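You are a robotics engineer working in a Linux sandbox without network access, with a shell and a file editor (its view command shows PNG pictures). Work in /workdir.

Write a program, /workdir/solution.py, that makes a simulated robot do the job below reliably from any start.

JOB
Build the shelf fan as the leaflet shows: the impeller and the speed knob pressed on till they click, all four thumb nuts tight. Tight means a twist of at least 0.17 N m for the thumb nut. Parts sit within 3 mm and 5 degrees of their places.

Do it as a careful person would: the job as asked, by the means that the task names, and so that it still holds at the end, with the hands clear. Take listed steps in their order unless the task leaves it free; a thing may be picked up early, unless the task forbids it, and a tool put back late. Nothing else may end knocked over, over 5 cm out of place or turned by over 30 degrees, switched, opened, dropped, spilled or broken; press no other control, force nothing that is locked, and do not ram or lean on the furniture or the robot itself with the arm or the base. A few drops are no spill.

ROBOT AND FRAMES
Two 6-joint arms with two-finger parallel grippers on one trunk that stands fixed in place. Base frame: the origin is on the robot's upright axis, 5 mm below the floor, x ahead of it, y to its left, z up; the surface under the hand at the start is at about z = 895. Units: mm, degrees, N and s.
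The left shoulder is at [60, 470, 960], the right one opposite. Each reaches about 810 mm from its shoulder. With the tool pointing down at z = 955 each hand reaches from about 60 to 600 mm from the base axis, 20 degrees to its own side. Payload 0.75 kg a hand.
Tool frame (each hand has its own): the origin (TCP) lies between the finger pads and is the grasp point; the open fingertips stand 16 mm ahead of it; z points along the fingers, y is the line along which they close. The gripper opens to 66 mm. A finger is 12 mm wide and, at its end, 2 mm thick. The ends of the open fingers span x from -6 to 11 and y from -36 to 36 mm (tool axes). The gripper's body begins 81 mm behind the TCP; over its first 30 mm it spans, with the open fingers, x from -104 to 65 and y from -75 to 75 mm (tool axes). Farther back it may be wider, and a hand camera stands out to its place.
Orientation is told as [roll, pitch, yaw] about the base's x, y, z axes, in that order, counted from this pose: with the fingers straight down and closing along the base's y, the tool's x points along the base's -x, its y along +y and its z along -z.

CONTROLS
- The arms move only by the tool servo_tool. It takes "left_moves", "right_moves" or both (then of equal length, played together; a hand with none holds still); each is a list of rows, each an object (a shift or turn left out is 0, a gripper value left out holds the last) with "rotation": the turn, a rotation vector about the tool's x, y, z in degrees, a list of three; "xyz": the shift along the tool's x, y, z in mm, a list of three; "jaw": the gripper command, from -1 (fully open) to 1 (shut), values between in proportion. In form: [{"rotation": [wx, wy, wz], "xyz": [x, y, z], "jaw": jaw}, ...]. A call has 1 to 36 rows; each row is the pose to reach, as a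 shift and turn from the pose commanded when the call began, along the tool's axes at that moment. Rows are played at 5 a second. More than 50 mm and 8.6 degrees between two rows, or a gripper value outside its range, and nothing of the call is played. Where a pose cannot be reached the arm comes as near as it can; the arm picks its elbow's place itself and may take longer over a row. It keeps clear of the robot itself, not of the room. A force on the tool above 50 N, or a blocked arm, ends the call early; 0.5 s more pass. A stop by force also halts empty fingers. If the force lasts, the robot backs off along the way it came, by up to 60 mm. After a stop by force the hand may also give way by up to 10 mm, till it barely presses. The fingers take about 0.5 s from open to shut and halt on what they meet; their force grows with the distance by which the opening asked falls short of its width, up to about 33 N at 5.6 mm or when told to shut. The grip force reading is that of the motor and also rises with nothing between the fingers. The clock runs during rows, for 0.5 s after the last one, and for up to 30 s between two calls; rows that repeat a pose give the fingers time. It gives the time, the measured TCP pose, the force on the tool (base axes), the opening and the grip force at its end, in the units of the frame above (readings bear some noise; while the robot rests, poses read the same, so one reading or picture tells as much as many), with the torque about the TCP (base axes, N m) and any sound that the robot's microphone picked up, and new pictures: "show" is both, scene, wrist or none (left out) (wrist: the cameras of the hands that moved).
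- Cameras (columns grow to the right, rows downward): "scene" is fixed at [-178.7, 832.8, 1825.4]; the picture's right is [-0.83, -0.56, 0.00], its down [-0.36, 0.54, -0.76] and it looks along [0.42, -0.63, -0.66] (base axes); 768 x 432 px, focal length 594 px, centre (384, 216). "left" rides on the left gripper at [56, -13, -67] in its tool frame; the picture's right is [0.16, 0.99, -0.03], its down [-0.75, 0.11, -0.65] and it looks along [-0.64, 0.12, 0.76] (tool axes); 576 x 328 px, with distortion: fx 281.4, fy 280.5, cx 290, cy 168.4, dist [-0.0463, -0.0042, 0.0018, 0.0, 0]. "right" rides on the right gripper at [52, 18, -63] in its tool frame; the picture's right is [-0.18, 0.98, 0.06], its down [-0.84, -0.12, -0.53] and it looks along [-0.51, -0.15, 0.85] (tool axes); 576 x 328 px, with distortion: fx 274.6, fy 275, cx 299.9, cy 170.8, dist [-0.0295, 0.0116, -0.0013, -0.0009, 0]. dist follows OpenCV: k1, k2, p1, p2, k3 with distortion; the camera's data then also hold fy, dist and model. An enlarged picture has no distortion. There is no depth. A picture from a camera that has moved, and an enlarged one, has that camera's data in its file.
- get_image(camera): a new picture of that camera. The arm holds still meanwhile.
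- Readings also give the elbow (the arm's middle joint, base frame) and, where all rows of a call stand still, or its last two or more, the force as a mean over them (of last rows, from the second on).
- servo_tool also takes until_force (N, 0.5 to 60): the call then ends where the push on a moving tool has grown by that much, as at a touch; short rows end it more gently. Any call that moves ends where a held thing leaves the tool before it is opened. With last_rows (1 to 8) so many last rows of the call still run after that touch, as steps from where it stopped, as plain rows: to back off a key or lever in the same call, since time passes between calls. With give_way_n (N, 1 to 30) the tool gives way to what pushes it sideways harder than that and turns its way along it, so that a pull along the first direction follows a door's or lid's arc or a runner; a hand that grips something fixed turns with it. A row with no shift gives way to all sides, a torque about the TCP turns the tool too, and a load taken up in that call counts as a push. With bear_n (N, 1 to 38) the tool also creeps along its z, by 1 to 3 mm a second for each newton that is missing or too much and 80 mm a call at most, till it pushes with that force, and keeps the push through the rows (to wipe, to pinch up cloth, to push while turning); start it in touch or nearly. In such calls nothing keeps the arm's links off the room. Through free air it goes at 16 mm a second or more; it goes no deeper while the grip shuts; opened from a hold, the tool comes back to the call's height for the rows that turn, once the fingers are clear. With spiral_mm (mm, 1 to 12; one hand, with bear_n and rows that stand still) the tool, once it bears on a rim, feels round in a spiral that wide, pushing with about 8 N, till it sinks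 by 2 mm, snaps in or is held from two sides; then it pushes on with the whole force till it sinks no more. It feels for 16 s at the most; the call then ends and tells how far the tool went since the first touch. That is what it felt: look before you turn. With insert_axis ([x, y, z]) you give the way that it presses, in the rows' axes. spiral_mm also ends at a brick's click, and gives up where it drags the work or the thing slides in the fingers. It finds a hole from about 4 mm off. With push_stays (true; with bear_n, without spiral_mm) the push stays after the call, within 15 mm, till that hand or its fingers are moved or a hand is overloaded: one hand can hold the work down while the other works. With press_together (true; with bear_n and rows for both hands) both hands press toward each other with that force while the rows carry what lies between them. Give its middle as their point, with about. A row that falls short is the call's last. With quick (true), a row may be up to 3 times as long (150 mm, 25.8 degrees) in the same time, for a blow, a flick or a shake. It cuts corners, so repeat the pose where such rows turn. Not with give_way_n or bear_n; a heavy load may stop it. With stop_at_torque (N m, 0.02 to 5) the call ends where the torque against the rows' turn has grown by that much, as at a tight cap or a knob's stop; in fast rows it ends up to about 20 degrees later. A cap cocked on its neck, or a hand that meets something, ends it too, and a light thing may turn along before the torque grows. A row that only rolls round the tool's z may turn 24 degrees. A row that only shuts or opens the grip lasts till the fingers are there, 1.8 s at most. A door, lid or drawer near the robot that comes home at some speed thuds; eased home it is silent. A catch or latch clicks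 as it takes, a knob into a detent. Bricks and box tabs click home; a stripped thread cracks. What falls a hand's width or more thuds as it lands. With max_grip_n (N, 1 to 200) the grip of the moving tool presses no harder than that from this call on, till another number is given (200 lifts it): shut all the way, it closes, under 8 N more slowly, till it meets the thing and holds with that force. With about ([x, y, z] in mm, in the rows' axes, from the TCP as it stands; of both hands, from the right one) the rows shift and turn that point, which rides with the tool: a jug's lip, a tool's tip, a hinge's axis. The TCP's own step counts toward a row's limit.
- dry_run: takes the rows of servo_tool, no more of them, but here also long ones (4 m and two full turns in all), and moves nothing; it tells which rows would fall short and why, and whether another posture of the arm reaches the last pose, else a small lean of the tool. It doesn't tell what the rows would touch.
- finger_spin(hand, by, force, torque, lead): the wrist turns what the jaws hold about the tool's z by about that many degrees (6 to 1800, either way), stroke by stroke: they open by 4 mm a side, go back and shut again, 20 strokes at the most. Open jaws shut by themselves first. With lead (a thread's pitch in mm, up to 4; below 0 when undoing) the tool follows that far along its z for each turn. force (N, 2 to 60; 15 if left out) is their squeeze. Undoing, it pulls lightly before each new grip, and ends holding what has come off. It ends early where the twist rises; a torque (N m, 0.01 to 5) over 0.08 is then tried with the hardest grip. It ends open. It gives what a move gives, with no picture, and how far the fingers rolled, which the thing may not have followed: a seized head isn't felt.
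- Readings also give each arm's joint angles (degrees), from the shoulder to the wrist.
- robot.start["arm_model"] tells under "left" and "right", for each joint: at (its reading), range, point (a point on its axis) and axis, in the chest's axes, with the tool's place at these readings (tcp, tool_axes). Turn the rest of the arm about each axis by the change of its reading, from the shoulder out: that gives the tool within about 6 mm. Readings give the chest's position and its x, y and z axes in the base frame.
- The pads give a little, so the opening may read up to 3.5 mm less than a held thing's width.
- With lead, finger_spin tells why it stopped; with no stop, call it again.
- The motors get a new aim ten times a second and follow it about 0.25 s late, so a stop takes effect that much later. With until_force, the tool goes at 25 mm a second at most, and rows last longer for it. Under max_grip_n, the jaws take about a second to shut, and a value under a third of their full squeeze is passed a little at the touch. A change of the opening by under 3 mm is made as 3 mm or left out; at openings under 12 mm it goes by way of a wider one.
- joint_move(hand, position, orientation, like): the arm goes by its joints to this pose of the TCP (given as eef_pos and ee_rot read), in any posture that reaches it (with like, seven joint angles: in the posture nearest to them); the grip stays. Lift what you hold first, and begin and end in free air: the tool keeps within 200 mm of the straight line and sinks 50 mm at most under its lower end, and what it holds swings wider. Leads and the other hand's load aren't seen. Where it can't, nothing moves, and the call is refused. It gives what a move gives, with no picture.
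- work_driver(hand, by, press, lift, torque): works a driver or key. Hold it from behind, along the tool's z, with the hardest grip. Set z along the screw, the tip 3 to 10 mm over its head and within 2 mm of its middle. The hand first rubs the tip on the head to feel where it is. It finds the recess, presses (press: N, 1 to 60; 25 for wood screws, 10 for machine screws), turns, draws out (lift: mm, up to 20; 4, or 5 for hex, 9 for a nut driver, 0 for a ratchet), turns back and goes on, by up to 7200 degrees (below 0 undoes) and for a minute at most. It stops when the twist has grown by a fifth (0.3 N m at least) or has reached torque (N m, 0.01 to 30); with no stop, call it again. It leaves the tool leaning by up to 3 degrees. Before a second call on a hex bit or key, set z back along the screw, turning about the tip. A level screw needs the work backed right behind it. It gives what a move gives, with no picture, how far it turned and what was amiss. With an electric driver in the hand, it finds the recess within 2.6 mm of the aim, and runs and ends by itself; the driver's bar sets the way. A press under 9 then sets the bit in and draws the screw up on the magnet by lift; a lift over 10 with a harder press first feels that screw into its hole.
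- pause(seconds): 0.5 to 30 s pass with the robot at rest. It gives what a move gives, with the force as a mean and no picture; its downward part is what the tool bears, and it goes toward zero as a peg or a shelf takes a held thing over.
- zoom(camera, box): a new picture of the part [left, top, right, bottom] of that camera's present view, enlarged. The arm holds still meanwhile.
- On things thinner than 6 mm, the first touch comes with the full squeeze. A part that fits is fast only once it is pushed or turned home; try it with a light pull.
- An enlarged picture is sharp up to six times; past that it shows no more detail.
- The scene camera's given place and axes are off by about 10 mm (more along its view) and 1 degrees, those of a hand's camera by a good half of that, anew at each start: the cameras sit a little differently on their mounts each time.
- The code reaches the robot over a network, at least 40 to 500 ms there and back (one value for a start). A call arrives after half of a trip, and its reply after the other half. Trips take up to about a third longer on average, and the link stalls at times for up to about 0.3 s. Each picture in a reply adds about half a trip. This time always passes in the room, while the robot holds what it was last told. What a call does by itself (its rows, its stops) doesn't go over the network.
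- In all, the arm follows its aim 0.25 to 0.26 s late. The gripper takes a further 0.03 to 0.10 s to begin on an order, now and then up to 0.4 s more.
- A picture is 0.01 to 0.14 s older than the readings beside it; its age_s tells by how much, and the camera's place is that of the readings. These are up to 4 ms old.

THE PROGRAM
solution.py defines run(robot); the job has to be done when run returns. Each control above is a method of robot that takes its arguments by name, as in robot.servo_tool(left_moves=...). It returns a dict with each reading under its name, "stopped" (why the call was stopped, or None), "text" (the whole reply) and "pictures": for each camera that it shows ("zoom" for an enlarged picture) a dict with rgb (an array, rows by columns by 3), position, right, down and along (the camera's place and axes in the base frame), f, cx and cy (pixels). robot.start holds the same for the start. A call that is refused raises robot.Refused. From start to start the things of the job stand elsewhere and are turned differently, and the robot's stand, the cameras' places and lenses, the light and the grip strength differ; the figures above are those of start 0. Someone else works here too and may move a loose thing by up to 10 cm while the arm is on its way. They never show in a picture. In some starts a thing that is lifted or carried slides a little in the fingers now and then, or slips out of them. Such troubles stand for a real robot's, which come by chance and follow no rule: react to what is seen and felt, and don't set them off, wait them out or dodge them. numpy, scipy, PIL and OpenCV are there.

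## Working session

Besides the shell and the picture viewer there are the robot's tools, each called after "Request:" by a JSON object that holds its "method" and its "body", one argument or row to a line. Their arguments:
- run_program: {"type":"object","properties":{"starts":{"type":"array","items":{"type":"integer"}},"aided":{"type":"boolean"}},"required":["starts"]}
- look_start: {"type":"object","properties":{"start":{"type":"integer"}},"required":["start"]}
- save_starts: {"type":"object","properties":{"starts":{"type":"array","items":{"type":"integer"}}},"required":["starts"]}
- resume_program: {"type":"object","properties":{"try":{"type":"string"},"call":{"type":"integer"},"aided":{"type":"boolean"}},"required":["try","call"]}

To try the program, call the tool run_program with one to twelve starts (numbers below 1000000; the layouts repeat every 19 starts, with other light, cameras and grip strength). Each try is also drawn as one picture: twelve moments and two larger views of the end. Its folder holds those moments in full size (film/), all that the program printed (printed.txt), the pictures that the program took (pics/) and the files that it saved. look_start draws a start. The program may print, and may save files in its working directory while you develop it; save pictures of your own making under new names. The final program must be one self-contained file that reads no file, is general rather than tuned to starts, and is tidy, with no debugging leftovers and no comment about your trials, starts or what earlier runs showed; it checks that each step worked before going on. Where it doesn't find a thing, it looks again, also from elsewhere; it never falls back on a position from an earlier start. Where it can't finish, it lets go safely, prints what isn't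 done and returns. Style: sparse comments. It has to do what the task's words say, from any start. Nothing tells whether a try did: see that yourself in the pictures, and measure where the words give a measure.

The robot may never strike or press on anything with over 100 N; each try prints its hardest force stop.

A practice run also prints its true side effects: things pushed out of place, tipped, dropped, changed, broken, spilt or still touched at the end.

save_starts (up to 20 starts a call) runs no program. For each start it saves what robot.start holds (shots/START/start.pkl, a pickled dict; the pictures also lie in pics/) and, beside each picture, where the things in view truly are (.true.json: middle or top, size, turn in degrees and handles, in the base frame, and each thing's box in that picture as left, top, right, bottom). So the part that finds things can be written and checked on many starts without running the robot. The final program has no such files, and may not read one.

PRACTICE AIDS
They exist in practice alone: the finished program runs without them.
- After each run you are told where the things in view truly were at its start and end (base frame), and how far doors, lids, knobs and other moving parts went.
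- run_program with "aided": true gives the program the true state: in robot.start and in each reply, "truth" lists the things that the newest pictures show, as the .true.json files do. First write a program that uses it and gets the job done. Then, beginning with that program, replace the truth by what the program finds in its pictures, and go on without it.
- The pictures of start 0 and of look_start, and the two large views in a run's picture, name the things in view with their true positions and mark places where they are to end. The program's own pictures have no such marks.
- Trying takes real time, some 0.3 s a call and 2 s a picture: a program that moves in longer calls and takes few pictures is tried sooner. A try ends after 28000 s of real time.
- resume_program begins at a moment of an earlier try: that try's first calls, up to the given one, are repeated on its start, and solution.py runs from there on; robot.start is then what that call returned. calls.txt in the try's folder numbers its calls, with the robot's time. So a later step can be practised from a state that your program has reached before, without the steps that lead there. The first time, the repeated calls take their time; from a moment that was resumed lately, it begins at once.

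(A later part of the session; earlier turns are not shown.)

View /workdir/pics/m.png

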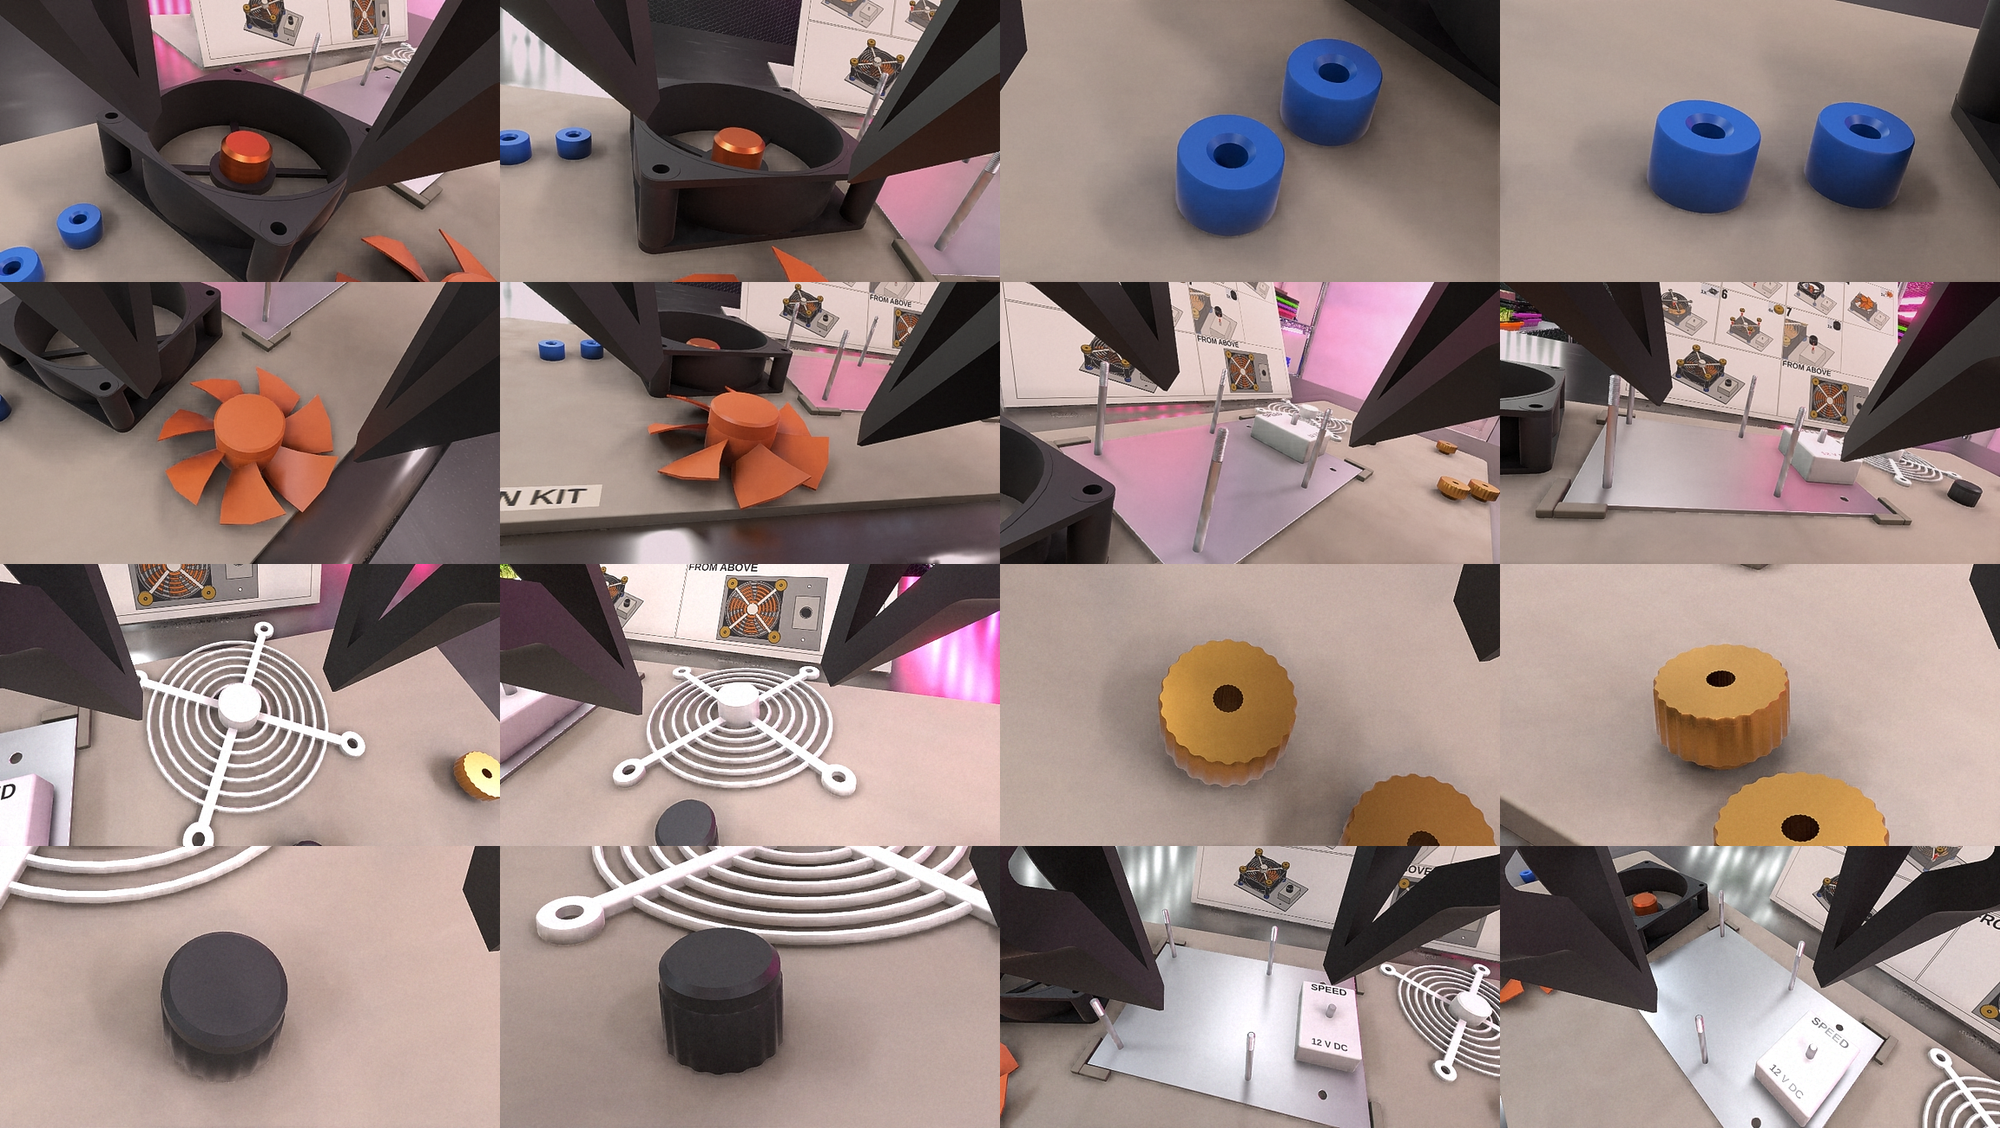

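```bash
cd /workdir && ls && cat src/a_core.py
```

```text
an1.py
ba.py
ba2.py
bp.py
dev
env.py
last.sh
lay.py
mk.sh
mont.py
pics
plot.py
runs
shots
solution.py
src
start0
t.py
t_cal.py
t_fing.py
"""Builds the shelf fan: spacers, frame, impeller, guard, thumb nuts, speed knob."""
import cv2
import numpy as np
from scipy.ndimage import gaussian_filter1d, maximum_filter
from scipy.spatial.transform import Rotation

X, Y, Z = np.eye(3)
DOWN = np.diag([-1.0, 1.0, -1.0])
JOINTS = [0, 1, 3, 4, 5, 6]
OPENING = 66.0
TIP = np.array([2.7, 0.0, 16.0])


class Trouble(Exception):
    """A step did not work out."""


class Lost(Trouble):
    """The held part has left the fingers."""


# ---------------------------------------------------------------- geometry

def norm(v):
    return np.linalg.norm(v, axis=-1)


def unit(v):
    return v / np.maximum(norm(v), 1e-12)[..., None]


def turn(vector):
    return Rotation.from_rotvec(vector, degrees=True).as_matrix()


def turn_vector(matrix):
    return Rotation.from_matrix(matrix).as_rotvec(degrees=True)


def turn_between(a, b):
    return turn(unit(np.cross(a, b)) * angle(a, b))


def angle(a, b):
    return np.degrees(np.arctan2(norm(np.cross(a, b)), np.sum(a * b, axis=-1)))


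def heading(v):
    return np.degrees(np.arctan2(v[1], v[0]))


def toward(degrees):
    a = np.radians(degrees)
    return np.stack([np.cos(a), np.sin(a), 0 * a], -1)


def wrap(degrees, period=360.0):
    return (degrees + period / 2) % period - period / 2


def skew(v):
    return np.cross(np.eye(3), v[..., None, :])


class Pose:
    def __init__(self, p=(0, 0, 0), R=np.eye(3)):
        self.p, self.R = np.array(p, float), np.array(R, float)

    def __mul__(self, other):
        return Pose(self(other.p), self.R @ other.R)

    def __call__(self, points):
        return np.asarray(points, float) @ self.R.T + self.p

    def local(self, points):
        return (np.asarray(points, float) - self.p) @ self.R

    def inverse(self):
        return Pose(-self.p @ self.R, self.R.T)

    def shifted(self, by):
        return Pose(self.p + by, self.R)

    def turned(self, vector, about=None):
        about = self.p if about is None else about
        R = turn(vector)
        return Pose(about + R @ (self.p - about), R @ self.R)

    def moved(self, step):
        return self.turned(step[3:6]).shifted(step[:3])

    def step_to(self, other):
        return np.r_[other.p - self.p, turn_vector(other.R @ self.R.T)]

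    @property
    def axis(self):
        return self.R[:, 2]

    @property
    def tilt(self):
        return angle(self.axis, Z)

    @property
    def yaw(self):
        return heading(self.R[:, 0])


def leaning(lean, azimuth, roll=0.0):
    """Tool axes with the fingers leaning out towards the azimuth."""
    return turn(Z * azimuth) @ turn(X * roll) @ turn(-Y * lean) @ DOWN


class Chain:
    """Forward and inverse kinematics of one arm."""

    def __init__(self, start, side):
        model = start["arm_model"][side]
        chest = Pose(start["chest position"], np.array(start["chest axes"]).T)
        self.rest = np.array(model["at"])[JOINTS]
        self.low, self.high = np.array(model["range"])[JOINTS].T
        self.points = chest(np.array(model["point"])[JOINTS])
        self.axes = unit(np.array(model["axis"])[JOINTS] @ chest.R.T)
        self.cross = skew(self.axes)
        axes = Rotation.from_matrix(chest.R @ np.array(model["tool_axes"]).T)
        self.tool = Pose(chest(model["tcp"]), axes.as_matrix())
        self.shoulder = self.points[1]

    def links(self, q):
        a = np.radians(q - self.rest)[:, None, None]
        turns = np.eye(3) + np.sin(a) * self.cross + (1 - np.cos(a)) * (self.cross @ self.cross)
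        R, t, points, axes = np.eye(3), np.zeros(3), [], []
        for point, axis, Q in zip(self.points, self.axes, turns):
            points.append(R @ point + t)
            axes.append(R @ axis)
            t, R = t + R @ (point - Q @ point), R @ Q
        return Pose(t, R) * self.tool, np.array(points), np.array(axes)

    def forward(self, q):
        return self.links(q)[0]

    def jacobian(self, q):
        pose, points, axes = self.links(q)
        return pose, np.vstack([np.radians(np.cross(axes, pose.p - points)).T, axes.T])

    def solve(self, goal, q):
        """Joint angles near q for the goal, or None."""
        for _ in range(30):
            pose, J = self.jacobian(q)
            error = pose.step_to(goal)
            if np.abs(error).max() < 2e-3:
                return q
            step = np.linalg.solve(J.T @ J + 1e-4 * np.eye(6), J.T @ error)
            q = np.clip(q + step * min(1, 25 / np.abs(step).max()), self.low, self.high)
        return None
```

```bash
cd /workdir && cat src/b_camera.py
```

```text
# ---------------------------------------------------------------- cameras and calibration

# Per arm: six joint offsets, four sags under gravity, the camera's shift and turn on its mount.
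CALIBRATION_SPREAD = np.r_[1, .5, .5, 3, 2, 5, [.08] * 4, [3.5] * 3, [.35] * 3]


def joint_error(chain, q, calibration):
    pose, points, axes = chain.links(q)
    lever = -np.cross(axes, pose.p - 120 * pose.axis - points)[:, 2]
    return calibration[:6] + np.r_[0, calibration[6:10] * lever[1:5] / [400, 300, 100, 100], 0]


def in_gripper(points, width, margin=0.0):
    """Which points, in tool axes, lie in the fingers or the gripper's body."""
    x, y, back = points[..., 0], np.abs(points[..., 1]) - width / 2, TIP[2] - points[..., 2]
    finger = ((back > -margin) & (back < 100) & (y > np.interp(back, [0, 45], [0, 5]) - margin)
              & (y < np.interp(back, [0, 32, 42, 60], [2.5, 16, 26, 30]) + margin)
              & (np.abs(x - TIP[0]) < np.interp(back, [0, 45], [4.5, 22]) + margin))
    body = ((back > 95 - margin) & (back < 240) & (np.abs(points[..., 1]) < 75 + margin)
            & (x < 36 + margin) & (x > np.where(np.abs(points[..., 1]) < 25, -104, -36) - margin))
    return finger | body


class View:
    """One picture of a hand camera, without distortion, and the state it was taken in."""

    def __init__(self, arm, picture, hands):
        self.arm, self.q, self.read_tool, self.width = arm, arm.q, arm.read, arm.width
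        self.hands = [(h, h.q, h.read, h.width) for h in hands]
        self.f = float(picture["f"])
        self.centre = np.array([picture["cx"], picture["cy"]]) - 0.5
        self.rgb = np.ascontiguousarray(picture["rgb"], np.uint8)
        self.size = np.array(self.rgb.shape[1::-1])
        if picture.get("dist") is not None:
            K = np.array([[self.f, 0, self.centre[0]], [0, self.f, self.centre[1]], [0, 0, 1]])
            lens = K.copy()
            lens[1, 1] = picture["fy"]
            maps = cv2.initUndistortRectifyMap(lens, np.array(picture["dist"], float), None, K,
                                               tuple(self.size), cv2.CV_32FC1)
            self.rgb = cv2.remap(self.rgb, *maps, cv2.INTER_CUBIC, borderMode=cv2.BORDER_REPLICATE)
        axes = np.array([picture[k] for k in ("right", "down", "along")]).T
        self.read = Pose(picture["position"], Rotation.from_matrix(axes).as_matrix())
        self.place()

    def pose_for(self, calibration):
        mount = Pose(calibration[10:13], turn(calibration[13:]))
        return self.arm.correction(self.q, calibration) * self.read * mount

    def place(self):
        self.pose = self.pose_for(self.arm.calibration)
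        self.grippers = [(h.correction(q) * read, width) for h, q, read, width in self.hands]

    def sensitivity(self):
        """How the camera's pose changes with each number of its arm's calibration."""
        c = self.arm.calibration
        return np.array([self.pose.step_to(self.pose_for(c + d)) for d in 0.01 * np.eye(len(c))]).T * 100

    def project(self, points):
        c = self.pose.local(points)
        return self.centre + self.f * c[..., :2] / np.maximum(c[..., 2:], 1.0)

    def slopes(self, points):
        """Pixels per mm of each point, and per step of the camera's pose."""
        c = self.pose.local(points)
        depth = np.maximum(c[:, 2], 1.0)[:, None, None]
        by_point = (self.pose.R.T[:2] - c[:, :2, None] / depth * self.pose.axis) * self.f / depth
        return by_point, np.concatenate([-by_point, np.radians(by_point @ skew(points - self.pose.p))], 2)

    def rays(self, pixels):
        xy = (np.asarray(pixels, float) - self.centre) / self.f
        return unit(np.concatenate([xy, np.ones_like(xy[..., :1])], -1) @ self.pose.R.T)

    def frames(self, points, border=3):
        uv = self.project(points)
        return (self.pose.local(points)[..., 2] > 15) & np.all((uv > border) & (uv < self.size - 1 - border), -1)

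    def finger_mask(self):
        """The pixels that the camera's own fingers cover."""
        grid = np.stack(np.meshgrid(*[np.arange(1.5, n, 4) for n in self.size]), -1)
        tool = self.arm.correction(self.q) * self.read_tool
        rays, origin = self.rays(grid) @ tool.R, tool.local(self.pose.p)
        hit = in_gripper(origin + rays[:, :, None] * np.arange(24, 116, 3.0)[:, None], self.width, 1.5).any(-1)
        return cv2.resize(hit.astype(np.uint8), tuple(self.size), interpolation=cv2.INTER_NEAREST) > 0


def features(view):
    grey = cv2.cvtColor(view.rgb, cv2.COLOR_RGB2GRAY)
    sift = cv2.SIFT_create(1200, contrastThreshold=0.02, enable_precise_upscale=True)
    keys, codes = sift.detectAndCompute(grey, (~view.finger_mask()).astype(np.uint8))
    if len(keys) < 3:
        return np.zeros((3, 2)), np.zeros((3, 128), np.float32)
    return np.array([k.pt for k in keys]), np.sqrt(codes / codes.sum(1, keepdims=True))


def match_views(views):
    """All features' pixels and view numbers, and the pairs that look alike, best first."""
    found = [features(v) for v in views]
    first = np.cumsum([0] + [len(uv) for uv, _ in found])
    pairs, costs = [], []
    for i, (_, a) in enumerate(found):
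        for j, (_, b) in enumerate(found[:i]):
            if angle(views[i].pose.axis, views[j].pose.axis) > 75:
                continue
            cost, rows = 2 - 2 * a @ b.T, np.arange(len(a))
            best = cost.argmin(1)
            mutual, lowest = cost.argmin(0)[best] == rows, cost[rows, best]
            cost[rows, best] = 9
            good = mutual & (lowest < 0.55 * cost.min(1))
            pairs.append(np.c_[first[i] + rows[good], first[j] + best[good]])
            costs.append(lowest[good])
    owner = np.repeat(np.arange(len(views)), np.diff(first))
    return np.vstack([uv for uv, _ in found]), owner, np.vstack(pairs)[np.argsort(np.concatenate(costs))]


def link_tracks(owner, pairs):
    tracks = {}
    for a, b in pairs:
        one, two = tracks.get(a, [a]), tracks.get(b, [b])
        if not set(owner[one]) & set(owner[two]):
            tracks.update(dict.fromkeys(one + two, one + two))
    return [t for key, t in tracks.items() if key == t[0] and len(t) >= 3]


class Calibration:
    """Finds both arms' joint offsets and camera mounts from features seen in many views."""

    def __init__(self, arms):
        self.arms = arms
        self.prior = np.diag(np.tile(CALIBRATION_SPREAD, 2) ** -2.0)
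        self.information = self.prior

    @property
    def values(self):
        return np.concatenate([arm.calibration for arm in self.arms])

    def shift(self, step, views):
        for arm, part in zip(self.arms, np.split(step, 2)):
            arm.calibration = arm.calibration + part
        for view in views:
            view.place()

    def sensitivity(self, view):
        own = view.sensitivity()
        return np.hstack([own * (arm is view.arm) for arm in self.arms])

    def fit(self, views):
        pixels, owner, pairs = match_views(views)
        misses = self.meet_rays(views, pixels, owner, pairs)
        tracks = link_tracks(owner, pairs[misses < 1.5])
        if len(tracks) < 60:
            raise Trouble("too few features to calibrate the cameras")
        return self.adjust_bundle(views, pixels, owner, tracks)

    def meet_rays(self, views, pixels, owner, pairs):
        i, j = owner[pairs].T
        G = np.array([self.sensitivity(v) for v in views])
        for softness in (20, 15, 10, 7, 5, 3, 2, 1.5, 1, 1, 0.7):
            rays = np.vstack([v.rays(pixels[owner == k]) for k, v in enumerate(views)])
            places = np.array([v.pose.p for v in views])
            a, b, base = rays[pairs[:, 0]], rays[pairs[:, 1]], places[j] - places[i]
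            size = views[0].f / (np.hypot(norm(np.cross(base, a)), norm(np.cross(base, b))) + 5)
            normal = np.cross(a, b)
            miss = np.sum(base * normal, 1) * size
            by_i = np.c_[-normal, np.radians(np.cross(a, np.cross(b, base)))]
            by_j = np.c_[normal, np.radians(np.cross(b, np.cross(base, a)))]
            J = (np.einsum("nk,nkm->nm", by_i, G[i]) + np.einsum("nk,nkm->nm", by_j, G[j])) * size[:, None]
            weight = 0.1 / softness ** 2 / (1 + (miss / softness) ** 2) ** 2
            H, g = J.T @ (J * weight[:, None]) + self.prior, J.T @ (weight * miss) + self.prior @ self.values
            self.shift(-np.linalg.solve(H, g), views)
        return np.abs(miss)

    def adjust_bundle(self, views, pixels, owner, tracks):
        seen = np.concatenate(tracks)
        point = np.repeat(np.arange(len(tracks)), [len(t) for t in tracks])[np.argsort(seen)]
        pixels, owner = pixels[np.sort(seen)], owner[np.sort(seen)]

        def total(values):
            out = np.zeros((len(tracks),) + values.shape[1:])
            np.add.at(out, point, values)
            return out

        rays = np.vstack([v.rays(pixels[owner == k]) for k, v in enumerate(views)])
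        guess = np.array([v.pose.p for v in views])[owner] + 600 * rays
        across = 1.00001 * np.eye(3) - rays[:, :, None] * rays[:, None]
        points = np.linalg.solve(total(across), total(across @ guess[:, :, None]))[:, :, 0]
        G = np.array([self.sensitivity(v) for v in views])[owner]
        for softness in (2, 2, 1.5, 1, 1, 0.7, 0.7, 0.6, 0.6, 0.6):
            shares = [points[point[owner == k]] for k in range(len(views))]
            miss = np.vstack([v.project(p) for v, p in zip(views, shares)]) - pixels
            by_point, by_pose = map(np.concatenate, zip(*[v.slopes(p) for v, p in zip(views, shares)]))
            ahead = np.concatenate([v.pose.local(p)[:, 2] > 60 for v, p in zip(views, shares)])
            w = (ahead / 0.6 / (1 + (norm(miss) / softness) ** 2) ** 0.75)[:, None, None]
            A, B, r = w * by_pose @ G, w * by_point, w * miss[:, :, None]
            Bt, flat = B.transpose(0, 2, 1), A.reshape(-1, A.shape[2])
            inverse = np.linalg.inv(total(Bt @ B) + 1e-5 * np.eye(3))
            mixed, pull = total(Bt @ A), total(Bt @ r)
            gain = inverse @ mixed
            self.information = flat.T @ flat + self.prior - np.einsum("nki,nkj->ij", mixed, gain)
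            g = flat.T @ r.ravel() + self.prior @ self.values - np.einsum("nki,nk->i", gain, pull[:, :, 0])
            step = -np.linalg.solve(self.information, g)
            points = points - (inverse @ pull)[:, :, 0] - gain @ step
            self.shift(step, views)
        good = total((norm(miss) < 1.0) * ahead) >= 3
        return points[good & (np.trace(inverse, axis1=1, axis2=2) < 25)]
```

```bash
cd /workdir && cat src/c_arm.py; cat dev/log.py dev/m_collect.py mk.sh env.py mont.py
```

```text
# ---------------------------------------------------------------- arms

WRIST = 200.0
STRETCH = 598.0
DEAD_BAND = np.array([0.38, 0.9, 0.6, 0.28, 0.28, 0.3])


class Arm:
    """One arm, moved by true poses; allows for its joint offsets, sag and friction."""

    def __init__(self, rig, start, side):
        self.rig, self.side, self.chain = rig, side, Chain(start, side)
        self.sign = np.sign(self.chain.shoulder[1])
        self.calibration = np.zeros(len(CALIBRATION_SPREAD))
        self.lag = np.zeros(6)
        self.take(start)
        self.aim = self.read

    def take(self, reply):
        def reading(name):
            return np.array(reply[f"{self.side}_{name}"], float)

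        axes = Rotation.from_euler("xyz", reading("ee_rot"), degrees=True).as_matrix() @ DOWN
        self.read, self.width = Pose(reading("eef_pos"), axes), float(reading("grip_width"))
        self.force, self.torque = reading("ft_force"), reading("ft_torque")
        q = reading("joint angles")[JOINTS]
        pose, J = self.chain.jacobian(q)
        self.q = q + np.linalg.solve(J.T @ J + 0.3 * np.eye(6), J.T @ pose.step_to(self.read))

    def correction(self, q, calibration=None):
        calibration = self.calibration if calibration is None else calibration
        true = self.chain.forward(q + joint_error(self.chain, q, calibration))
        return true * self.chain.forward(q).inverse()

    @property
    def pose(self):
        return self.correction(self.q) * self.read

    def azimuth(self, point):
        return heading(point - self.chain.shoulder)

    def joints(self, goal, near=None, stretch=STRETCH):
        """The joint readings at which the tool truly has this pose, or None."""
        chain = self.chain
        wrist = goal.p - WRIST * goal.axis
        if norm(wrist - chain.shoulder) > stretch:
            return None
        if near is None:
            swing = wrap(self.azimuth(wrist) - self.azimuth(chain.points[4])) * chain.axes[0, 2]
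            near = np.array([chain.rest[0] + swing, 15, 70, 0, 70, 0])
        q = chain.solve(goal, near)
        if q is None:
            return None
        q = q - joint_error(chain, q, self.calibration)
        return q if np.all((q > chain.low + 3) & (q < chain.high - 3)) and q[4] > 12 else None

    def line(self, goal, start=None, step=40.0, swing=7.5):
        start = start or self.pose
        way = start.step_to(goal)
        n = int(max(1, np.ceil(norm(way[:3]) / step), np.ceil(norm(way[3:]) / swing)))
        return [start.moved(way * i / n) for i in range(1, n + 1)]

    def track(self, poses):
        """Joint angles along the poses; a stretch that is out of reach is bridged by the joints."""
        steps, way = [-1], [self.q]
        for i, pose in enumerate(poses):
            q = self.joints(pose, way[-1], STRETCH + 4)
            if q is not None:
                steps.append(i)
                way.append(q)
        if steps[-1] != len(poses) - 1:
            raise Trouble(f"the {self.side} arm can't reach {np.round(poses[-1].p)}")
        return np.array([np.interp(range(len(poses)), steps, column) for column in np.array(way).T]).T

    def follow(self, poses, **options):
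        return self.rig.play({self: self.track(poses)}, **options)

    def go(self, *goals, step=40.0, hold=0, **options):
        poses = []
        for goal in goals:
            poses += self.line(goal, poses[-1] if poses else None, step)
        return self.follow(poses + poses[-1:] * hold, **options)

    def grip(self, width, force=200):
        row = {"jaw": float(np.clip(1 - 2 * width / OPENING, -1, 1))}
        return self.rig.servo({self: [row]}, max_grip_n=force)


class Rig:
    """Both arms and their cameras."""

    def __init__(self, robot):
        self.robot = robot
        self.arms = [Arm(self, robot.start, side) for side in ("left", "right")]
        self.heard = ""

    def other(self, arm):
        return self.arms[arm is self.arms[0]]

    def servo(self, rows, **options):
        reply = self.robot.servo_tool(**{f"{arm.side}_moves": r for arm, r in rows.items()}, **options)
        for arm in self.arms:
            arm.take(reply)
        self.heard = reply["text"].lower()
        return not reply["stopped"] and "out of reach" not in self.heard

    def play(self, tracks, width=None):
        """Sends the arms along tracks of joint angles; says whether they got through."""
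        aims = {arm: self.even(arm.aim, [arm.chain.forward(q - arm.lag) for q in track])
                for arm, track in tracks.items()}
        length = max(len(a) for a in aims.values())
        jaw = {} if width is None else {"jaw": float(np.clip(1 - 2 * width / OPENING, -1, 1))}
        done = 0
        while done < length:
            rows, last = {arm: [] for arm in aims}, {}
            for _ in range(min(36, length - done)):
                last = {arm: a[min(done, len(a) - 1)] for arm, a in aims.items()}
                done += 1
                for arm, aim in last.items():
                    step = arm.aim.inverse() * aim
                    rows[arm].append({"xyz": step.p.tolist(), "rotation": turn_vector(step.R).tolist(), **jaw})
                if any(norm(r[-1]["rotation"]) > 165 for r in rows.values()):
                    break
            through = self.servo(rows)
            for arm in aims:
                arm.aim = last[arm] if through else arm.chain.forward(arm.q - arm.lag)
            if not through:
                return False
        return True

    @staticmethod
    def even(start, poses):
        """Splits steps that are too long for one row."""
        out = []
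        for pose in poses:
            way = start.step_to(pose)
            n = int(max(1, np.ceil(norm(way[:3]) / 48), np.ceil(norm(way[3:]) / 8.0)))
            out += [start.moved(way * i / n) for i in range(1, n + 1)]
            start = pose
        return out

    def picture(self, arm):
        view = View(arm, self.robot.get_image(camera=arm.side)["pictures"][arm.side], self.arms)
        arm.wide = view
        return view

    def close_up(self, arm, point, radius):
        """An enlarged picture of a ball round the point, as far as the camera has it in view."""
        wide = arm.wide
        c = (arm.pose * self.camera_mount(arm)).local(point)
        depth = max(c[2], 20.0)
        middle = wide.centre + wide.f * c[:2] / depth
        half = wide.size / 2 * np.clip(2 * radius * wide.f * norm(c) / depth ** 2 / wide.size[1], 1 / 6, 0.98)
        middle = np.clip(middle, half, wide.size - half)
        box = np.r_[middle - half, middle + half].round().astype(int).tolist()
        return View(arm, self.robot.zoom(camera=arm.side, box=box)["pictures"]["zoom"], self.arms)

    @staticmethod
    def camera_mount(arm):
        c = arm.calibration
        return arm.wide.read_tool.inverse() * arm.wide.read * Pose(c[10:13], turn(c[13:]))


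# x, y, z, lean, azimuth and roll of the left hand; the right hand mirrors them.
SURVEY = [(260, 400, 1110, 0, 10, 0), (370, 390, 1100, 0, 0, 0), (400, 370, 1060, 25, -45, 15),
          (450, 320, 1090, 5, -20, -10), (470, 280, 1080, 5, -80, 5), (470, 200, 1050, 20, -60, 20),
          (440, 130, 1060, 15, -20, -20), (400, 100, 1050, 38, -25, -5), (370, 90, 1060, 15, -60, 0),
          (320, 80, 1060, 10, -5, -18), (260, 180, 1100, 0, -15, -5), (300, 290, 1060, 30, -35, 10)]


def survey(rig):
    views = []
    for i in range(len(SURVEY)):
        tracks = {}
        for k, arm in enumerate(rig.arms):
            x, y, z, lean, azimuth, roll = SURVEY[(i + k * len(SURVEY) // 2) % len(SURVEY)]
            goal = Pose((x, y * arm.sign, z), leaning(lean, azimuth * arm.sign, roll * arm.sign))
            tracks[arm] = arm.track(arm.line(goal) + [goal])
        rig.play(tracks, OPENING)
        views += [rig.picture(arm) for arm in rig.arms]
    return views

import pickle as _pk, time as _time, os as _os, copy as _copy
np.set_printoptions(precision=2,suppress=True,linewidth=200)
class Log:
    def __init__(s,robot):
        s.r=robot;s.log=[];s.Refused=robot.Refused;s.start=robot.start;s.truth=robot.start.get('truth',[]);s.t=0
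    def __getattr__(s,n):
        if n.startswith('__'):raise AttributeError(n)
        def f(**k):
            d=getattr(s.r,n)(**k)
            if 'truth' in d:s.truth=d['truth']
            s.t=d.get('time_s',s.t)
            s.log.append((n,k,{a:b for a,b in d.items() if a!='pictures'}))
            if n not in('zoom','get_image'):
                if d['stopped']:print('   >> STOPPED',d['stopped'])
                for l in d['text'].split('\n'):
                    if not l.startswith(('time_s','left_','right_','chest')) and 'joints allow' not in l and 'as a mean' not in l:print('   >>',len(s.log),l)
            return d
        return f
    def save(s): _pk.dump(({a:b for a,b in s.start.items() if a!='pictures'},s.log),open('log.pkl','wb'))
def thing(n): return [t for t in LOG.truth if t['name'].endswith(n)]
class _P(_pk.Pickler):
    def persistent_id(s,o):
        if isinstance(o,Log):return 'LOG'
        if (isinstance(o,type) or callable(o)) and globals().get(getattr(o,'__name__',''),None) is o and getattr(o,'__module__','')==Pose.__module__:return o.__name__
class _U(_pk.Unpickler):
    def persistent_load(s,n): return globals().get(n)
def dump(o,f):
    with open(f,'wb') as g:_P(g).dump(o)
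def load(f): return _U(open(f,'rb')).load()
def run(robot):
    global LOG
    LOG=Log(robot)
    try: main(LOG)
    finally: LOG.save()
def main(robot):
    rig=Rig(robot);T={}
    def note():
        for t in robot.truth:
            if 'size' in t and not any(k[0]==t['name'] and norm(np.array(k[1])-t['centre'])<8 for k in T):T[t['name'],tuple(t['centre'])]=t
    views=survey(rig);cal=Calibration(rig.arms);P=cal.fit(views)
    for n,k,d in robot.log:
        robot.truth=d.get('truth',[]);note()
    print(len(P),cal.values.reshape(2,-1))
    shots=[]
    def park(arm):arm.go(Pose((300,330*arm.sign,1080),leaning(10,-30*arm.sign)))
    for a in rig.arms:park(a)
    def look(arm,t,c,dist,ln,daz,rad):
        for l in (ln,ln+10,ln+20,ln+30):
            R=leaning(l,arm.azimuth(c)+daz);cam=rig.camera_mount(arm).p
            g=Pose(c-R@(cam+dist*unit(TIP+[4,0,0]-cam)),R)
            if g.p[2]<c[2]+55:g.p[2]=c[2]+55
            if arm.joints(g) is not None:break
        else:return
        try:
            hi=max(arm.pose.p[2],g.p[2],1015)
            arm.go(arm.pose.shifted(Z*(hi-arm.pose.p[2])),g.shifted(Z*(hi-g.p[2])),g,hold=1)
        except Trouble as e:print(e);return
        shots.append((t,rig.picture(arm),rig.close_up(arm,c,rad)))
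    for arm in rig.arms:
        for (n,c),t in T.items():
            c=np.array(c);left=n.split()[-1] in('spacer','frame','impeller');right=n.split()[-1] in('nut','knob','guard')
            if n=='wall plate':
                for daz in(-15,20):look(arm,t,c,230,10,daz,110)
            elif (left and arm.sign>0) or (right and arm.sign<0):
                big=t['size'][0]>50
                look(arm,t,c,200 if big else 150,0,-20,85 if big else 25);look(arm,t,c,200 if big else 170,30,15,85 if big else 25)
        arm.go(arm.pose.shifted(-40*arm.pose.axis+Z*20));park(arm)
    dump(dict(rig=rig,views=views,cal=cal,P=P,shots=shots,T=list(T.values())),'data.pkl')
cat src/*.py dev/log.py dev/$1.py > solution.py
import glob,pickle,time,sys,json
for _f in sorted(glob.glob('/workdir/src/*.py'))+['/workdir/dev/log.py']:exec(compile(open(_f).read(),_f,'exec'))
from mont import mont
import sys,glob
from PIL import Image,ImageDraw
def mont(files,out,cols=3,w=576):
    ims=[Image.open(f).convert('RGB') if isinstance(f,str) else Image.fromarray(f) for f in files]
    h=max(int(m.size[1]*w/m.size[0]) for m in ims)
    W=Image.new('RGB',(w*min(cols,len(ims)),h*((len(ims)+cols-1)//cols)))
    for i,m in enumerate(ims):
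        m=m.resize((w,int(m.size[1]*w/m.size[0])),Image.LANCZOS)
        if isinstance(files[i],str): ImageDraw.Draw(m).text((3,3),files[i].split('/')[-1][:-4],fill=(0,255,0))
        W.paste(m,((i%cols)*w,(i//cols)*h))
    W.save(out)
if __name__=='__main__':
    d=sys.argv[1];cols=int(sys.argv[2]);w=int(sys.argv[3])
    fs=sorted(glob.glob(d+'/*.png'),key=lambda f:(int(f.split('/')[-1].split('_')[0]),f))
    sel=[]
    for a in sys.argv[4:]:
        lo,hi=(a.split('-')+[a])[:2]
        sel+=[f for f in fs if int(lo)<=int(f.split('/')[-1].split('_')[0])<=int(hi)]
    mont(sel,'/workdir/pics/m.png',cols,w)
```

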